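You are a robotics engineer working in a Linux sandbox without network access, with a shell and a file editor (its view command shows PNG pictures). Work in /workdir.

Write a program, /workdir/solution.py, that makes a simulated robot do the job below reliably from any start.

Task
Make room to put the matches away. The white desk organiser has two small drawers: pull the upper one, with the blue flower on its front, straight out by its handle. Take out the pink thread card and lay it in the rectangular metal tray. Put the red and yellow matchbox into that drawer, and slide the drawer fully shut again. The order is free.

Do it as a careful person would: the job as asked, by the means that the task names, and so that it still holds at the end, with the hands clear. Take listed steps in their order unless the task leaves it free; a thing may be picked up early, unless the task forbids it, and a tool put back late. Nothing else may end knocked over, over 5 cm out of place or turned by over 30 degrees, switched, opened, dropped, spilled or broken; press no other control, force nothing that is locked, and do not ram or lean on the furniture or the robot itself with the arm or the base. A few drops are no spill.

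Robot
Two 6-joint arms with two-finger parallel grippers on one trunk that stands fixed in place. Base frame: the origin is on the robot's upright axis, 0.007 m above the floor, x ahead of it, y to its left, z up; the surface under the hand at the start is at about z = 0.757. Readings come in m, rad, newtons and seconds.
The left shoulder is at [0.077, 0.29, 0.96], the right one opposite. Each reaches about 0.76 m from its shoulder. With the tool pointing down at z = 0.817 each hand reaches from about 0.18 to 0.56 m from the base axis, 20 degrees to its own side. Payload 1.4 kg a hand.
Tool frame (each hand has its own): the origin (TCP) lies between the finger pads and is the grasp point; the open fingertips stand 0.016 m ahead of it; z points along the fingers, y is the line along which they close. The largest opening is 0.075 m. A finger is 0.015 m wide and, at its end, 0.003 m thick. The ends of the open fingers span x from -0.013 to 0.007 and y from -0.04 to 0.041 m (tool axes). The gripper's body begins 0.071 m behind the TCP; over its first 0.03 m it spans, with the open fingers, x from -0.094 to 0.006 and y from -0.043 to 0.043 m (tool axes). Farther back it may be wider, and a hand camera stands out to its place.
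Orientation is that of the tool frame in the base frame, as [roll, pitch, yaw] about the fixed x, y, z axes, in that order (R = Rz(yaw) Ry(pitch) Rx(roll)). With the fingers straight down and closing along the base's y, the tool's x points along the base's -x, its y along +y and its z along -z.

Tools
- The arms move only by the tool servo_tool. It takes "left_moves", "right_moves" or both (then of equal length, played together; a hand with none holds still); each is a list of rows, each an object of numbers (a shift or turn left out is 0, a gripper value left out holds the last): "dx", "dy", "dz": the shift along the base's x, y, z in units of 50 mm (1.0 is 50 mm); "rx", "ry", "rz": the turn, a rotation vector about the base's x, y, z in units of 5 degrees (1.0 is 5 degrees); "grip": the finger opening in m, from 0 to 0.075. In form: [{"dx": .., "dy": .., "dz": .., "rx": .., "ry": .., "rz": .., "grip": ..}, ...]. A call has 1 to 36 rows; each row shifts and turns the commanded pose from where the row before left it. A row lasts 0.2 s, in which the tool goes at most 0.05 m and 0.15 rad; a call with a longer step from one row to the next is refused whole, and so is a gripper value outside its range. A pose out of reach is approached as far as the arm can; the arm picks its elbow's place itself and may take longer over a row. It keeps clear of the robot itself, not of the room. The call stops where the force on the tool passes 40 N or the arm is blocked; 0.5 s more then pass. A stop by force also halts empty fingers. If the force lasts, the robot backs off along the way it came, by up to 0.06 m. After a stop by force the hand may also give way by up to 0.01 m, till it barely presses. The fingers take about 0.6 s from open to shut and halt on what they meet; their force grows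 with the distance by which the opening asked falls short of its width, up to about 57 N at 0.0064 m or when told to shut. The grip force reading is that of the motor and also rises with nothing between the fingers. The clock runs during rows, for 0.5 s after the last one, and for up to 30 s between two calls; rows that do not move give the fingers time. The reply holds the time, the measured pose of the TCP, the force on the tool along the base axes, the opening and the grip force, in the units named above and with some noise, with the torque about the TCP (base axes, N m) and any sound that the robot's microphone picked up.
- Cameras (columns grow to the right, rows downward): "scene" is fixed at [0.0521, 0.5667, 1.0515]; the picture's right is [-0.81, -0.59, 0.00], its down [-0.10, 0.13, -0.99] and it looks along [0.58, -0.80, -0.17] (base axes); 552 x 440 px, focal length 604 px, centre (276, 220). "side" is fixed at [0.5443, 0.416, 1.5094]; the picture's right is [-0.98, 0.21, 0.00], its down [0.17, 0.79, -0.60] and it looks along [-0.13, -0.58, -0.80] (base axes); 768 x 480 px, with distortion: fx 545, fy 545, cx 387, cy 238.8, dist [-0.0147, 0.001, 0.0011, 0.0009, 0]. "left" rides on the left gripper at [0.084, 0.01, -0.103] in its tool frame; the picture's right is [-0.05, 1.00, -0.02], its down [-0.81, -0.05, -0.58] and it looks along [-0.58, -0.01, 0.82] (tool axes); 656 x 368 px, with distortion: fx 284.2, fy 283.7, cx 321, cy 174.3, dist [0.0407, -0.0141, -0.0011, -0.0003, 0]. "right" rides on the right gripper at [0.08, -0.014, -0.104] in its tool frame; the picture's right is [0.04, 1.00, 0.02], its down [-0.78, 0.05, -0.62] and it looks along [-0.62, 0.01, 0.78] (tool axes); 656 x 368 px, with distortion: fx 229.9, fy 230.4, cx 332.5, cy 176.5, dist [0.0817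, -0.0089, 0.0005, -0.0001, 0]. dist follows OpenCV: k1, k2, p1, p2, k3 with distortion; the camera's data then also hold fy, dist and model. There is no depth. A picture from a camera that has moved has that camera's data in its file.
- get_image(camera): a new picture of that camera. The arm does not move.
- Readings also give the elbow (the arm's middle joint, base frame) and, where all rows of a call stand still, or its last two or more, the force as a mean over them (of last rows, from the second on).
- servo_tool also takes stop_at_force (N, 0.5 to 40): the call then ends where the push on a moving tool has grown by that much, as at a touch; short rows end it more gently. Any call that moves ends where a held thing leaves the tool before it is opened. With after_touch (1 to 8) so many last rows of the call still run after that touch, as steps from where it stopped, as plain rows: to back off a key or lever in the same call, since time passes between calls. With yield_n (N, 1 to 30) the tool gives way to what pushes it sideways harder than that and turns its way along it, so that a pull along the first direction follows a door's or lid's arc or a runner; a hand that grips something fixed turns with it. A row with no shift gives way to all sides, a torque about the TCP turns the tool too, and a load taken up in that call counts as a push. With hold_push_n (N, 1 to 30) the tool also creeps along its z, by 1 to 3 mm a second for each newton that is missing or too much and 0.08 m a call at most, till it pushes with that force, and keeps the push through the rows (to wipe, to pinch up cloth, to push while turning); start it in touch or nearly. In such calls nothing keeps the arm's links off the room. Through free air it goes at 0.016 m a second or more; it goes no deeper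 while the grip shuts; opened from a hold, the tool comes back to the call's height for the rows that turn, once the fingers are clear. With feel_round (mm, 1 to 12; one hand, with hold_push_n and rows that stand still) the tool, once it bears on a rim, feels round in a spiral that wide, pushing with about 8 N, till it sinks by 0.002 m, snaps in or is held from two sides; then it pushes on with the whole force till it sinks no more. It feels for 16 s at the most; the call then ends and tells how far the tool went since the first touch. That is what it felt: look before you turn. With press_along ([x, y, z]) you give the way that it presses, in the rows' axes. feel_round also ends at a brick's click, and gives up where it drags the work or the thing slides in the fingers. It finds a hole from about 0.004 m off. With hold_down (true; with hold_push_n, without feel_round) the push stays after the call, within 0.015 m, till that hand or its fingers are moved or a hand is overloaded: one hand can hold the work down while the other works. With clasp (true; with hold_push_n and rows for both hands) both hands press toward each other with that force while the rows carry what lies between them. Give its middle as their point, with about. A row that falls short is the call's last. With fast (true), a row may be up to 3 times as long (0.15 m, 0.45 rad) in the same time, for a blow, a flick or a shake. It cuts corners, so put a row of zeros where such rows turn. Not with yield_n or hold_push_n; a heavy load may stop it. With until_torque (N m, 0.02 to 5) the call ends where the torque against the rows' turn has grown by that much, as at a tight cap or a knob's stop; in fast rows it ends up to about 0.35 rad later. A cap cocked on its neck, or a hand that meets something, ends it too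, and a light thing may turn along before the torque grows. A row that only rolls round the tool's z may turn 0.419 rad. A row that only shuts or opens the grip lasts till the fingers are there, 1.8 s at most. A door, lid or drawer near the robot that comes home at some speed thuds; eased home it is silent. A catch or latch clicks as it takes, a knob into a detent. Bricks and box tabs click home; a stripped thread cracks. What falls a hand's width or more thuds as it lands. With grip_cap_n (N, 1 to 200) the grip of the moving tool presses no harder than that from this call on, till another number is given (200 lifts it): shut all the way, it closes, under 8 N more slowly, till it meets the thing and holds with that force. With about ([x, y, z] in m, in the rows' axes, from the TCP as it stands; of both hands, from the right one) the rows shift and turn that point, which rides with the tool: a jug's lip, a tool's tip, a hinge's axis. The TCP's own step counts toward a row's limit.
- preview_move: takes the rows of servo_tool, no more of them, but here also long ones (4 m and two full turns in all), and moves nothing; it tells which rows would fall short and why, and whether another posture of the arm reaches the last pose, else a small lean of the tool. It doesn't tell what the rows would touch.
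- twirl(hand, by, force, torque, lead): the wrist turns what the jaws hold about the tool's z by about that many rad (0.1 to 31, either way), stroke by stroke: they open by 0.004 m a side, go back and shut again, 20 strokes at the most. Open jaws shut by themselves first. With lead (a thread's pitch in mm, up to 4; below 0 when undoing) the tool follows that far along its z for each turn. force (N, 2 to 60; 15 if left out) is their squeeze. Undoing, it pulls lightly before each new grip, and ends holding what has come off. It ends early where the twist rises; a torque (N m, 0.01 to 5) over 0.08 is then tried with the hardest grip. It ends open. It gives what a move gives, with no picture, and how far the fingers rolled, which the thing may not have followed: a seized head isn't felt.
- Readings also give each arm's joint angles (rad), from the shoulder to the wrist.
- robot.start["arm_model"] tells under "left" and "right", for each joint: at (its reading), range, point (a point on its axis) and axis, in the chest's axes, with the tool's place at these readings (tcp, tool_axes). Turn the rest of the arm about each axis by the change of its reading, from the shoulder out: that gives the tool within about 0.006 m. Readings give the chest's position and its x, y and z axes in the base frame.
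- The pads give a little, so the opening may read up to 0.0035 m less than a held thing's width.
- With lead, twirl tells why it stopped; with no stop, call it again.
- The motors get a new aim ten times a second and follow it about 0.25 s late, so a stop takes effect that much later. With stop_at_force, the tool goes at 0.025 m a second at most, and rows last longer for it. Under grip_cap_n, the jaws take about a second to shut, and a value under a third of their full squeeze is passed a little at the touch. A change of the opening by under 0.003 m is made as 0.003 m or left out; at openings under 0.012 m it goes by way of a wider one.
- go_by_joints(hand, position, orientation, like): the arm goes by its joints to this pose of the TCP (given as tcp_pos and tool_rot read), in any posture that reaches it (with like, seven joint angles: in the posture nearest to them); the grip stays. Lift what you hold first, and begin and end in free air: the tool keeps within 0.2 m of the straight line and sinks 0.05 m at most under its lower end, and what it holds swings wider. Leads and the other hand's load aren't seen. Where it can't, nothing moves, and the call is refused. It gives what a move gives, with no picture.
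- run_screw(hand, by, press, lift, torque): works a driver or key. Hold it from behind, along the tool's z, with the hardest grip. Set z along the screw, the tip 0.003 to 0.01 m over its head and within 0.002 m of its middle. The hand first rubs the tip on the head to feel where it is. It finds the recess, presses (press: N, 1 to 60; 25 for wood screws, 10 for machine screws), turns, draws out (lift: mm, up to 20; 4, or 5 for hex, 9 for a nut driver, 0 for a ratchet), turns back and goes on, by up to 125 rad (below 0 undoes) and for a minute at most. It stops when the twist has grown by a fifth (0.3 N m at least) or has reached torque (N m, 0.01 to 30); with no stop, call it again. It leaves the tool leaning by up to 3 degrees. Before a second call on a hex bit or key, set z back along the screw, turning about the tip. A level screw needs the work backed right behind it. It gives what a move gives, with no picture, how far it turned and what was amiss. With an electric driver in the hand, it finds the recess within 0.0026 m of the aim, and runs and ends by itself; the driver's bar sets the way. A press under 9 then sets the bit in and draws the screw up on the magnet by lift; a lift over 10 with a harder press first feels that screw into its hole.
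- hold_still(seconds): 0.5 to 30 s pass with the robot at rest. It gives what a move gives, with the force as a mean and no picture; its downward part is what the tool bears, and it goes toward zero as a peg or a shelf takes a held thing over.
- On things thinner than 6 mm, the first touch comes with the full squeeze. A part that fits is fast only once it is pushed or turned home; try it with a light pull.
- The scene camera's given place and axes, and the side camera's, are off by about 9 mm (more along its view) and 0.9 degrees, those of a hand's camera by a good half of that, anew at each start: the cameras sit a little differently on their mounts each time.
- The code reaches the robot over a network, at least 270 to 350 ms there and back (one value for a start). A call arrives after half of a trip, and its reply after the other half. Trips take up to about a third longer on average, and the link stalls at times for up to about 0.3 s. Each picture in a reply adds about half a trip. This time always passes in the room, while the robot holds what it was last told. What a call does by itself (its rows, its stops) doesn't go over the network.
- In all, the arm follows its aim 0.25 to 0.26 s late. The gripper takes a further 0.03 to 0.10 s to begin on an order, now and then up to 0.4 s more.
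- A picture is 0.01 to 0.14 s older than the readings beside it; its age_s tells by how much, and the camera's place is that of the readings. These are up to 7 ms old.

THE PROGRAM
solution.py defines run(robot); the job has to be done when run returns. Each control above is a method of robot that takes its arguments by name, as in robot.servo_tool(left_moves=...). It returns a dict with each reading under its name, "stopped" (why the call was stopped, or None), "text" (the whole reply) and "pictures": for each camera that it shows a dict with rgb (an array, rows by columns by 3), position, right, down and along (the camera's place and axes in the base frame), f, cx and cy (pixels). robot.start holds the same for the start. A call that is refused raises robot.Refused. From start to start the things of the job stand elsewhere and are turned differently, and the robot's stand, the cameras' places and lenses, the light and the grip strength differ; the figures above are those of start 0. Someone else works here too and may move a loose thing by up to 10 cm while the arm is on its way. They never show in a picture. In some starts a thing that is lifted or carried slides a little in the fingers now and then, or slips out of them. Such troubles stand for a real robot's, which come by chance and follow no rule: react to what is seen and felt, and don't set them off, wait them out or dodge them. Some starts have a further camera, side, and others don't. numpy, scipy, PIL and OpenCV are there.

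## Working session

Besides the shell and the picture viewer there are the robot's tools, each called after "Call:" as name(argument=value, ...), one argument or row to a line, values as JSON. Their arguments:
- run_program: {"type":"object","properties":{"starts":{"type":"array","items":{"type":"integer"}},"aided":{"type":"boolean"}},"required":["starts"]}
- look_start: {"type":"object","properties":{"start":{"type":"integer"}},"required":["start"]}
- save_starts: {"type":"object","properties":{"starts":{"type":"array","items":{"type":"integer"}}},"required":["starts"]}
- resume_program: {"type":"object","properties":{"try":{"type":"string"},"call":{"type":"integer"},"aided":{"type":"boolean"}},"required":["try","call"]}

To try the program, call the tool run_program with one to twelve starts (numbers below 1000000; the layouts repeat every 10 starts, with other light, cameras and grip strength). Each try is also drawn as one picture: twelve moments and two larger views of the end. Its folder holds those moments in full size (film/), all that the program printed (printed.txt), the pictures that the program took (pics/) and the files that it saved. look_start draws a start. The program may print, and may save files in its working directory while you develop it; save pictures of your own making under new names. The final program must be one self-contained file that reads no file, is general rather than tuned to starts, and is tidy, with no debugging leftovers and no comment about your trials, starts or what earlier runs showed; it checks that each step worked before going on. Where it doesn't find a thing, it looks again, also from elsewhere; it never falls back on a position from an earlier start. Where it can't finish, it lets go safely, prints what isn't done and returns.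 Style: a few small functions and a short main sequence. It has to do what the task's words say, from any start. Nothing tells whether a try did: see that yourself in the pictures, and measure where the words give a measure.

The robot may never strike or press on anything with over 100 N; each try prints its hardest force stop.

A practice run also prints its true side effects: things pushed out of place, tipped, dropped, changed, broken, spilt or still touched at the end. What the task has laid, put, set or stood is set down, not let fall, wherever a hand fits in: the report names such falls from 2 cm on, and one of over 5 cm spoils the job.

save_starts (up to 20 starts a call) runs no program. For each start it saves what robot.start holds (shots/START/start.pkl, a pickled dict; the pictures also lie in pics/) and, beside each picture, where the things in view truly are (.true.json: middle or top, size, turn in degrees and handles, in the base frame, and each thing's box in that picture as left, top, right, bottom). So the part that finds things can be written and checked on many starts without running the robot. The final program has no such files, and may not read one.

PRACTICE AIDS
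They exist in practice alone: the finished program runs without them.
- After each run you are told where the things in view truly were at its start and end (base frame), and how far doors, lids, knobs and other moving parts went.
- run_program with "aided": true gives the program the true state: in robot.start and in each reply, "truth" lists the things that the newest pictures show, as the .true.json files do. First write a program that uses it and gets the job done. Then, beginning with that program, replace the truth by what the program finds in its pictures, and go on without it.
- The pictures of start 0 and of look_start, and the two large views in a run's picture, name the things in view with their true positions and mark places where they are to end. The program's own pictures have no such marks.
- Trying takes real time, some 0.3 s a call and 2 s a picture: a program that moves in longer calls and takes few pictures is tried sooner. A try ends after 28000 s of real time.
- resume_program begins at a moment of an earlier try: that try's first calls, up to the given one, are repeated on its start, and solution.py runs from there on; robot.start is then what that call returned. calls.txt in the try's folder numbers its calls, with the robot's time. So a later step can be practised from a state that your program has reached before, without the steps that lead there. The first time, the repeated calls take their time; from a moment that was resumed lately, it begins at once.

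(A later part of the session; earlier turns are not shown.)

```bash
cd /workdir && ls && cat mk.sh && wc src/* && cat src/a_core.py
```

```text
devlib.py
e1.py
e2.py
fit1.pkl
fit1.py
kin.py
lay.pkl
m1.py
m2.py
m3.py
m4.py
m5.py
m6.py
m7.py
mk.sh
mont.py
off.py
old
pics
runs
shots
solution.py
src
start0
t1.py
t10.py
t11.py
t12.py
t13.py
t2.py
t3.py
t4.py
t5.py
t6.py
t7.py
t8.py
t9.py
v
vis.py
cat src/[a-z]_*.py > solution.py; python3 -c "import ast;ast.parse(open('solution.py').read())"
  394  2342 19105 src/a_core.py
  106   650  5158 src/b_things.py
  296  1669 13725 src/c_job.py
   62   232  3468 src/z_dev.py
  858  4893 41456 total
"""Swap the thread card in the organiser's upper drawer for the matchbox.

The left hand works the drawer and carries the things; the right one holds the loose organiser down
while the drawer slides. Each arm is guided by its own camera, calibrated on the organiser's edges.
Lengths are in metres and angles in degrees. Poses are 4 x 4 matrices in the organiser's frame:
its origin is at the foot of the drawers' front, x points into it, y to the left and z up.
"""
from collections import namedtuple
from itertools import product

import cv2
import numpy as np
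from numpy.linalg import inv, norm
from scipy import ndimage
from scipy.optimize import least_squares
from scipy.spatial.transform import Rotation

FINGERTIPS = np.array([[0.0055, -0.0395, 0.015], [0.0055, 0.0395, 0.015]])  # tool frame, fully open
FINGER = np.array([[5.5, 1.5, 15], [7, 0, -66], [-30, 0, -66], [7, 29, -62], [-30, 29, -66]]) / 1000  # tip, root
WIDE_OPEN = 0.075
ROUGH_TABLE_HEIGHT = 0.76


class Failure(Exception):
    """A step of the job could not be done."""


# ---------------------------------------------------------------- geometry

def frame(position=(0, 0, 0), rotvec=(0, 0, 0)):
    pose = np.eye(4)
    pose[:3, :3] = cv2.Rodrigues(np.array(rotvec, float))[0]
    pose[:3, 3] = position
    return pose


def upright(position, yaw):
    return frame(position, (0, 0, np.radians(yaw)))


def hand_pose(position, yaw, tilt, roll=0):
    """Fingers tilted from straight down toward the heading yaw, then rolled about themselves."""
    return upright(position, yaw) @ frame(rotvec=(0, np.radians(180 - tilt), 0)) @ upright((0, 0, 0), roll)


def raised(pose, height):
    return frame((0, 0, height)) @ pose


def apply(pose, points):
    return np.asarray(points, float) @ pose[:3, :3].T + pose[:3, 3]


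def between(a, b):
    """The shift and the rotation vector (base axes) that lead from pose a to pose b."""
    return np.r_[b[:3, 3] - a[:3, 3], Rotation.from_matrix(b[:3, :3] @ a[:3, :3].T).as_rotvec()]


def displaced(pose, step):
    moved = frame(rotvec=step[3:]) @ pose
    moved[:3, 3] = pose[:3, 3] + step[:3]
    return moved


def in_rows(way, speed):
    """A shift and turn, cut into the equal steps that rows of 0.2 s make at that speed."""
    count = int(max(norm(way[:3]) / (0.2 * speed), norm(way[3:]) / 0.12)) + 1
    return [way / count] * count


def heading(vector):
    return np.degrees(np.arctan2(vector[1], vector[0]))


def fingers(grip):
    """The corners of both fingers in the tool frame, each with its tip first."""
    return [(FINGER + [0, grip / 2, 0]) * [1, side, 1] for side in (-1, 1)]


def edges(*lines, spacing=0.005):
    """Points along line segments given in millimetres, each with its direction (n x 2 x 3)."""
    points = []
    for a, b in np.array(lines, float) / 1000:
        count = max(3, int(norm(b - a) / spacing))
        points += [(a + (k + 0.5) / count * (b - a), (b - a) / norm(b - a)) for k in range(count)]
    return np.array(points)


# ---------------------------------------------------------------- the arm

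class Arm:
    """One arm. Its poses count from origin (base frame) and allow for the joints' offsets."""
    JOINTS = [0, 1, 3, 4, 5, 6]
    STIFFNESS = np.array([80, 80, 80, 14, 14, 14])  # N m / rad

    def __init__(self, robot, side):
        self.robot, self.side, self.reading = robot, side, robot.start
        model, chest = robot.start["arm_model"][side], robot.start["chest position"]
        self.home, self.limits, self.axes, points = (
            np.array(model[key], float)[self.JOINTS] for key in ("at", "range", "axis", "point"))
        self.points = points + chest
        self.home_tool = frame(np.add(model["tcp"], chest),
                               Rotation.from_matrix(np.transpose(model["tool_axes"])).as_rotvec())
        self.offsets = np.zeros(6)
        self.mount_error = np.eye(4)
        self.origin = frame((0, 0, ROUGH_TABLE_HEIGHT))
        self.aim, self.grip = self.read_pose(), WIDE_OPEN

    def read(self, name):
        return np.array(self.reading[f"{self.side}_{name}"], float)

    def read_pose(self):
        return frame(self.read("tcp_pos"), Rotation.from_euler("xyz", self.read("tool_rot")).as_rotvec())

    def joints(self):
        return self.read("joint angles")[self.JOINTS]

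    def forward(self, joints):
        pose = np.eye(4)
        for point, axis, turn in zip(self.points, self.axes, joints - self.home):
            pose = pose @ frame(point, axis * turn) @ frame(-point)
        return pose @ self.home_tool

    def corrected(self, read_pose, joints):
        return inv(self.origin) @ read_pose @ inv(self.forward(joints)) @ self.forward(joints + self.offsets)

    def pose(self):
        return self.corrected(self.read_pose(), self.joints())

    def solve(self, pose, margin=0.0):
        """The joint readings that bring the tool nearest to pose, and by how much they miss it."""
        low, high = self.limits[:, 0] + margin, self.limits[:, 1] - margin
        pose = self.origin @ pose
        fit = least_squares(lambda q: between(self.forward(q + self.offsets), pose) * [1, 1, 1, 0.2, 0.2, 0.2],
                            np.clip(self.joints(), low + 1e-3, high - 1e-3), bounds=(low, high), xtol=1e-4)
        return fit.x, norm(fit.fun)

    def reaches(self, *poses):
        return all(self.solve(pose, margin=0.06)[1] < 0.0005 for pose in poses)

    def send(self, steps, grip=None, **options):
        """Shift the commanded pose row by row; tell whether all rows were played."""
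        rows = [dict(zip(("dx", "dy", "dz", "rx", "ry", "rz"),
                         np.r_[step[:3] / 0.05, np.degrees(step[3:]) / 5].tolist())) for step in steps]
        if grip is not None:
            self.grip = rows[0]["grip"] = float(np.clip(grip, 0, WIDE_OPEN))
        for first in range(0, len(rows), 36):
            self.reading = self.robot.servo_tool(**{f"{self.side}_moves": rows[first:first + 36]}, **options)
            if self.reading["stopped"] or "out of reach" in self.reading["text"]:
                self.aim = self.read_pose()
                return False
        for step in steps:
            self.aim = displaced(self.aim, step)
        return True

    def move(self, *poses, speed=0.15, **options):
        """Go through the poses along straight lines."""
        steps, last = [], self.aim
        for pose in poses:
            joints = self.solve(pose)[0]
            target = self.origin @ pose @ inv(self.forward(joints + self.offsets)) @ self.forward(joints)
            steps += in_rows(between(last, target), speed)
            last = target
        return self.send(steps, **options)

    def ease(self, *poses, speed=0.04, most_lag=0.016):
        """Creep through the poses by what is left to go, which works off the lag of the joints."""
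        for pose in poses:
            way = between(self.origin @ self.pose(), self.origin @ pose)
            if not self.send(in_rows(way, speed)) or norm(between(self.pose(), pose)[:3]) > most_lag:
                return False
        return True

    def press_down(self, force):
        """Bear on what the tool touches, by aiming as far past it as the soft joints will give."""
        joints = self.joints()
        here = self.forward(joints)
        levers = np.array([between(here, self.forward(joints + step))[2] for step in 1e-4 * np.eye(6)]) / 1e-4
        return self.send([between(self.aim, self.forward(joints - force * levers / self.STIFFNESS)) / 12] * 12)

    def set_grip(self, grip, **options):
        self.send([np.zeros(6)] * 2, grip, **options)

    def holding(self):
        return self.grip == 0 and self.read("grip_width") > 0.008

    def bearing(self, point):
        return heading(point - apply(inv(self.origin), self.points[0]))

    def look(self):
        return View(self, self.robot.get_image(camera=self.side)["pictures"][self.side])


# ---------------------------------------------------------------- pictures

class View:
    """A picture from the hand's camera, with the arm's readings at that moment."""

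    def __init__(self, arm, picture):
        self.arm, self.read_pose, self.joints = arm, arm.read_pose(), arm.joints()
        self.grip = arm.read("grip_width")
        self.rgb = cv2.GaussianBlur(np.asarray(picture["rgb"], np.float32), (0, 0), 0.7)
        self.lens = np.array([[picture["f"], 0, picture["cx"]],
                              [0, picture.get("fy", picture["f"]), picture["cy"]], [0, 0, 1]])
        self.distortion = np.array(picture.get("dist", np.zeros(5)), float)
        axes = Rotation.from_matrix(np.transpose([picture["right"], picture["down"], picture["along"]]))
        self.mount = inv(self.read_pose) @ frame(picture["position"], axes.as_rotvec())
        self.place_camera()

    def place_camera(self):
        self.tool = self.arm.corrected(self.read_pose, self.joints)
        self.camera = self.tool @ self.mount @ self.arm.mount_error

    def project(self, pose, points):
        """The pixels at which points, given in the frame pose, appear."""
        x, y, z = np.moveaxis(apply(inv(self.camera) @ pose, points), -1, 0)
        x, y = np.clip(x / np.maximum(z, 1e-3), -2, 2), np.clip(y / np.maximum(z, 1e-3), -1.5, 1.5)
        k1, k2, p1, p2, k3 = self.distortion
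        r = x * x + y * y
        gain = 1 + r * (k1 + r * (k2 + r * k3))
        bent = np.stack([x * gain + 2 * p1 * x * y + p2 * (r + 2 * x * x),
                         y * gain + p1 * (r + 2 * y * y) + 2 * p2 * x * y], -1)
        return bent * np.diag(self.lens)[:2] + self.lens[:2, 2]

    def on_level(self, pixels, height):
        """Where the rays through these pixels meet the level plane at that height (n x 3)."""
        flat = cv2.undistortPoints(np.array(pixels, float).reshape(-1, 1, 2), self.lens, self.distortion)[:, 0]
        rays = np.c_[flat, np.ones(len(flat))] @ self.camera[:3, :3].T
        return self.camera[:3, 3] + rays * (height - self.camera[2, 3]) / np.minimum(rays[:, 2:], -1e-3)

    def unhidden(self):
        """The pixels that show the room: not the fingers, the gripper or the picture's margin."""
        mask = np.pad(np.ones(np.subtract(self.rgb.shape[:2], 2), np.uint8), 1)
        gripper = list(product((0.008, -0.03), (-0.07, 0.07), (-0.064, -0.11)))
        for corners in (*fingers(self.grip), gripper):
            cv2.fillConvexPoly(mask, cv2.convexHull(self.project(self.tool, corners).astype(np.int32)), 0)
        return cv2.erode(mask, np.ones((7, 7), np.uint8)) > 0

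    def tints(self):
        """Redness, blueness and brightness (all logarithmic), each less that of the pink table."""
        red, green, blue = np.moveaxis(np.log(self.rgb + 4), -1, 0)
        tints = np.array([red - green, blue - green, red])
        table = (abs(tints[0] - 0.42) < 0.25) & (abs(tints[1] - 0.1) < 0.25) & (red > np.log(80))
        return tints - np.median(tints[:, table], axis=1)[:, None, None]

    def blue_patches(self):
        """How much bluer each pixel is than its surroundings."""
        red, green, blue = np.moveaxis(np.log(cv2.GaussianBlur(self.rgb, (0, 0), 0.7) + 8), -1, 0)
        bluer = cv2.morphologyEx(blue - red, cv2.MORPH_TOPHAT, np.ones((61, 61), np.uint8))
        return bluer * (blue - green > np.median(blue - green) + 0.08) * (blue > np.log(60))

    def thin_lines(self):
        """How much each pixel is part of a thin dark line, and of a thin bright one."""
        grey, window = self.rgb.mean(2), np.ones((7, 7), np.uint8)
        closed, opened = (cv2.morphologyEx(grey, op, window) for op in (cv2.MORPH_CLOSE, cv2.MORPH_OPEN))
        return (closed - grey) / (closed + 20), (grey - opened) / (grey + 20)


def sample(image, pixels):
    return ndimage.map_coordinates(image, [pixels[..., 1], pixels[..., 0]], order=1)


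def blobs(mask, least):
    """The connected patches of a mask that have at least that many pixels, largest first."""
    count, labels, stats, _ = cv2.connectedComponentsWithStats(mask.astype(np.uint8))
    return [labels == k for k in sorted(range(1, count), key=lambda k: -stats[k, 4]) if stats[k, 4] >= least]


def match_edges(view, pose, model, strength, reach):
    """For each point of the model's edges, the strongest line within reach pixels across it."""
    points = model[:, 0]
    pixels = view.project(pose, points)
    along = view.project(pose, points + 1e-3 * model[:, 1]) - pixels
    across = along[:, ::-1] * [1, -1] / (norm(along, axis=1, keepdims=True) + 1e-9)
    shifts = np.arange(-reach, reach + 0.01, 0.25)
    profile = ndimage.gaussian_filter1d(sample(strength, pixels[:, None] + shifts[:, None] * across[:, None]), 3)
    peak = (profile * np.exp(-0.15 * (shifts / reach) ** 2)).argmax(1)
    found = (profile.max(1) > 1) & (peak > 0) & (peak < len(shifts) - 1)
    return points[found], (pixels + shifts[peak, None] * across)[found], across[found]


def edge_errors(view, pose, matches):
    points, pixels, across = matches
    return ((view.project(pose, points) - pixels) * across).sum(1)


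def fit_edges(view, pose, layers, reaches, firmness=(20, 20, 20, 5, 5, 5)):
    """Move the pose till the edges of each (model, strength) layer lie on the picture's lines."""
    for reach in reaches:
        matches = [np.vstack(part) for part in zip(*(match_edges(view, pose, *layer, reach) for layer in layers))]
        fit = least_squares(lambda x: np.r_[edge_errors(view, pose @ frame(x[:3], x[3:]), matches), x * firmness],
                            np.zeros(6), loss="cauchy", f_scale=reach / 5, x_scale=[0.01] * 3 + [0.05] * 3)
        pose = pose @ frame(fit.x[:3], fit.x[3:])
    share = (abs(edge_errors(view, pose, matches)) < 0.7).sum() / sum(len(model) for model, _ in layers)
    return share, pose, matches


def find_fingertips(views):
    """The pixels of both fingertips: the ends of what stays dark in all the views."""
    brightest, tips = np.max([view.rgb.max(2) for view in views], 0), []
    ahead, aside = np.mgrid[-40:40:0.25, -40:40:0.25]
    for tip in FINGERTIPS:
        end, root = views[0].project(views[0].tool, [tip, tip - [0.01, 0, 0.026]])
        way = (end - root) / norm(end - root)
        pixels = end + ahead[..., None] * way + aside[..., None] * way[::-1] * [1, -1]
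        patch = sample(brightest, pixels)
        dark, light = np.percentile(patch, [3, 70])
        labels = ndimage.label(patch < dark + 0.4 * (light - dark))[0]
        finger = labels == np.bincount(labels[0], minlength=2)[1:].argmax() + 1
        tips.append(pixels[finger & (ahead > ahead[finger].max() - 1.5)].mean(0))
    return np.array(tips)


# ---------------------------------------------------------------- the organiser

GAPS = edges(((0, 61.5, 4), (0, 61.5, 85)), ((0, -61.5, 4), (0, -61.5, 85)),
             *(((0, 60, z), (0, -60, z)) for z in (2.5, 43.3, 86)))
RIMS = edges(((0.6, 62, 117.7), (0.6, -62, 117.7)), ((1.5, -68, 40.6), (1.5, -228, 40.6)),
             ((60, -80, 61.8), (60, -226, 61.8)), ((3.4, -232, 43.7), (116, -232, 82.2)),
             *(((5, y, 118), (115, y, 118)) for y in (-63.7, 63.7)),
             *(((6, y, 39.4), (50, y, 39.4)) for y in (-112.2, -164.6)), spacing=0.008)
FLOWER = np.array([0, 0.0095, 0.063])
HANDLE_HEIGHT, DRAWER_FLOOR, DRAWER_TRAVEL = 0.082, 0.0515, 0.085


def blue_spots(view):
    mask = cv2.morphologyEx(np.uint8(view.blue_patches() > 0.3), cv2.MORPH_CLOSE, np.ones((5, 5), np.uint8))
    return [np.argwhere(blob).mean(0)[::-1] for blob in blobs(mask, 25)[:12]]


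def spot_organiser(view, expected=None):
    """Fit the organiser's edges round each blue spot; give the best (pose, matches), or None."""
    dark, bright = view.thin_lines()
    layers = [(GAPS, dark / 0.08), (RIMS, bright / 0.05)]
    blurred = [(model, cv2.GaussianBlur(np.minimum(strength, 3), (0, 0), 1.5)) for model, strength in layers]
    eye, best = view.camera[:3, 3], (0.55, None, None)
    for spot in blue_spots(view):
        ray = view.on_level(spot, FLOWER[2])[0] - eye
        yaws, scales = (-20, -10, 0, 10, 20), np.geomspace(0.72, 1.4, 28)
        if expected is not None:
            toward = apply(expected, FLOWER) - eye
            ray *= norm(toward) / norm(ray)
            yaws, scales = [heading(expected[:, 0])], np.geomspace(0.88, 1.14, 14)
            if norm(ray - toward) > 0.25 * norm(toward):
                continue
        guesses = [frame(eye + scale * ray, np.radians(roll) * ray / norm(ray)) @ upright((0, 0, 0), yaw)
                   @ frame(-FLOWER) for scale, yaw, roll in product(scales, yaws, range(-8, 9, 2))]
        guesses.sort(key=lambda pose: -sum(sample(strength, view.project(pose, model[:, 0])).sum()
                                           for model, strength in blurred))
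        for guess in guesses[:4]:
            fit = fit_edges(view, guess, layers, (5, 4, 3, 2, 2))
            if fit[0] > best[0] and fit[1][2, 2] > 0.975 and abs(fit[1][2, 3]) < 0.07:
                best = fit
    return best if best[1] is not None else None


def calibrate(arm, sightings, tips, organiser):
    """Find the joint offsets, camera mount and upright organiser that explain all sightings."""
    spread = np.r_[[0.004] * 3, [0.04] * 3, [0.006] * 3, [0.008] * 3]

    def errors(x):
        arm.offsets, arm.mount_error = x[:6], frame(x[6:9], x[9:12])
        parts = [0.5 * x[:12] / spread]
        for view, matches in sightings:
            view.place_camera()
            parts.append(0.3 * edge_errors(view, upright(x[12:15], x[15]), matches))
        return np.concatenate(parts + [(view.project(view.tool, FINGERTIPS) - tips).ravel()])

    start = np.r_[np.zeros(12), organiser[:3, 3], heading(organiser[:, 0])]
    x = least_squares(errors, start, loss="soft_l1", x_scale=np.r_[spread, 0.01, 0.01, 0.01, 1]).x
    errors(x)
    return upright(x[12:15], x[15])


def track_organiser(view):
    """Where the organiser stands if it has slid a little, judged by its rims alone; or None."""
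    bright = view.thin_lines()[1] / 0.05 * view.unhidden()
    blurred = cv2.GaussianBlur(np.minimum(bright, 3), (0, 0), 1.5)
    shifts = np.arange(-0.021, 0.022, 0.003)
    guess = max((upright((x, y, 0), yaw) for x, y, yaw in product(shifts, shifts, np.arange(-7.5, 8, 1.5))),
                key=lambda pose: sample(blurred, view.project(pose, RIMS[:, 0])).sum())
    share, pose, _ = fit_edges(view, guess, [(RIMS, bright)], (4, 3, 2, 2), (20, 20, 1000, 300, 300, 5))
    return pose if share > 0.5 else None


def drawer_opening(view, organiser):
    """How far the upper drawer stands out, by the lower edge of its flower; or None."""
    openings, angles = np.arange(-0.006, DRAWER_TRAVEL + 0.008, 0.0005), np.radians(np.arange(185, 360, 5))
    centres = FLOWER - openings[:, None, None] * [1, 0, 0]
    spokes = np.c_[0 * angles, np.cos(angles), np.sin(angles)]
    blue = view.blue_patches()
    inner, outer = (sum(sample(blue, view.project(organiser, centres + radius * spokes)).mean(1) for radius in radii)
                    for radii in ((0.007, 0.0085, 0.010), (0.0115, 0.013, 0.0145)))
    return openings[(inner - outer).argmax()] if (inner - outer).max() > 0.45 else None
```

```bash
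cd /workdir && cat src/b_things.py
```

```text
# ---------------------------------------------------------------- the loose things

Thing = namedtuple("Thing", "name size masks")
Box = namedtuple("Box", "foot yaw size")


def card_masks(red, blue, light):
    return {"whole": (red > 0.2) & (red < 1) & (blue > -0.08) & (blue < 0.15 + 0.7 * red)}


def matchbox_masks(red, blue, light):
    """Its yellow top alone, and the whole box with its dark brown sides."""
    return {"top": blue < -0.85, "whole": (blue < -0.45) | ((blue < -0.17) & (light < -0.8) & (red > -0.3))}


CARD = Thing("thread card", (0.030, 0.045, 0.012), card_masks)
MATCHBOX = Thing("matchbox", (0.050, 0.035, 0.020), matchbox_masks)
TRAY = Thing("tray", (0.190, 0.130, 0.016), None)
TRAY_FLOOR = 0.004


def in_drawer(point):
    return point[2] >= DRAWER_FLOOR


def drawer_mouth(view):
    """The pixels that look into the open drawer."""
    corners = view.project(np.eye(4), list(product((-0.077, 0), (-0.057, 0.057), (0.086,))))
    return cv2.fillConvexPoly(np.zeros(view.rgb.shape[:2], np.uint8), cv2.convexHull(np.int32(corners)), 1) > 0


def outlines(mask, visible):
    """The hull of each solid patch, and which of its corners are its own and not where it is cut off."""
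    mask = cv2.morphologyEx(cv2.medianBlur(np.uint8(mask & visible), 3), cv2.MORPH_CLOSE, np.ones((5, 5)))
    inner = ndimage.binary_erosion(visible, iterations=3)
    for blob in blobs(mask, 80)[:15]:
        hull = cv2.convexHull(cv2.findNonZero(np.uint8(blob)))[:, 0]
        yield hull, inner[hull[:, 1], hull[:, 0]]


def fit_box(view, hull, own, size, floor, part):
    """Stand a box on that floor so that it (or just its top) fills the hull; give misfit and box."""
    yaws, angles, rounding = np.arange(0, 180, 2), np.radians(np.arange(0, 360, 4)), 0.006
    depth = size[2] if part == "whole" else 0
    points = view.on_level(hull, floor + size[2] - depth / 2)
    sight = points.mean(0) - view.camera[:3, 3]
    ways = np.c_[np.cos(angles), np.sin(angles)]
    shown = own[(points[:, :2] @ ways.T).argmax(0)]
    if shown.mean() < (0.4 if floor else 0.7):
        return np.inf, None
    ways, turns = ways[shown], angles[shown] - np.radians(yaws)[:, None]
    widths = ((size[0] - rounding) * abs(np.cos(turns)) + (size[1] - rounding) * abs(np.sin(turns)) + rounding
              + abs(ways @ sight[:2] * depth / min(sight[2], -1e-3)))
    middles = (points[:, :2] @ ways.T).max(0) - widths / 2
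    centres = middles @ np.linalg.pinv(ways).T
    errors = middles - centres @ ways.T
    misfits = (errors.std(1) + 0.4 * abs(errors.mean(1))) / shown.mean() ** 2
    best = misfits.argmin()
    return misfits[best], Box(np.r_[centres[best], floor], yaws[best], size)


def spot_small_thing(view, thing):
    """The patch that best has the thing's colours and shape, on the table or in the drawer; or None."""
    unhidden, mouth = view.unhidden(), drawer_mouth(view)
    least, best = 0.0025, None
    for part, mask in thing.masks(*view.tints()).items():
        for floor, visible in ((0, unhidden & ~mouth), (DRAWER_FLOOR, unhidden & mouth)):
            for (hull, own), side in product(outlines(mask, visible), range(3 if part == "whole" else 1)):
                misfit, box = fit_box(view, hull, own, np.roll(thing.size, side), floor, part)
                misfit = misfit * (0.4 if floor else 1) + 0.0007 * bool(side)
                if misfit < least and -0.45 < box.foot[0] < (0.02 if floor else 0):
                    least, best = misfit, box
    view.least = least
    return best


def spot_tray(view):
    """Match a grey rectangle in a pink surround against the table as seen from above; or None."""
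    redness, unhidden, cell = view.tints()[0], view.unhidden(), 0.004
    x, y = np.mgrid[-0.5:0.03:cell, -0.65:0.15:cell]
    pixels = view.project(np.eye(4), np.stack([x, y, np.full_like(x, TRAY.size[2])], -1))
    grey, pink = (sample(np.float32(unhidden & (abs(redness - tint) < 0.17)), pixels) for tint in (-0.4, 0))
    most, best = 0.52, None
    for yaw in range(0, 180, 4):
        offsets = np.moveaxis(np.mgrid[-34:35, -34:35], 0, -1) * cell @ upright((0, 0, 0), yaw)[:2, :2]
        outside = (abs(offsets) - np.divide(TRAY.size[:2], 2)).max(-1)
        inner, ring = (cv2.filter2D(image, -1, part / part.sum(), borderType=cv2.BORDER_CONSTANT) for image, part in
                       ((grey - 2 * pink, outside < 0), (pink - grey, abs(outside - 0.014) < 0.008)))
        score = np.minimum(inner, ring + 0.2)
        peak = np.unravel_index(score.argmax(), score.shape)
        if score[peak] > most:
            most, best = score[peak], Box(np.array([x[peak], y[peak], TRAY_FLOOR]), yaw, TRAY.size)
    return best


def spot(view, thing):
    return spot_tray(view) if thing is TRAY else spot_small_thing(view, thing)


def lies_in(box, place):
    """Whether the box lies flat on the floor of that place, within its rim."""
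    corners = apply(inv(upright(place.foot, place.yaw)) @ upright(box.foot, box.yaw),
                    np.array(list(product((-0.5, 0.5), (-0.5, 0.5), (0,)))) * box.size)
    return box.size[2] == min(box.size) and np.all(abs(corners) < np.divide(place.size, 2) + 0.003)
```

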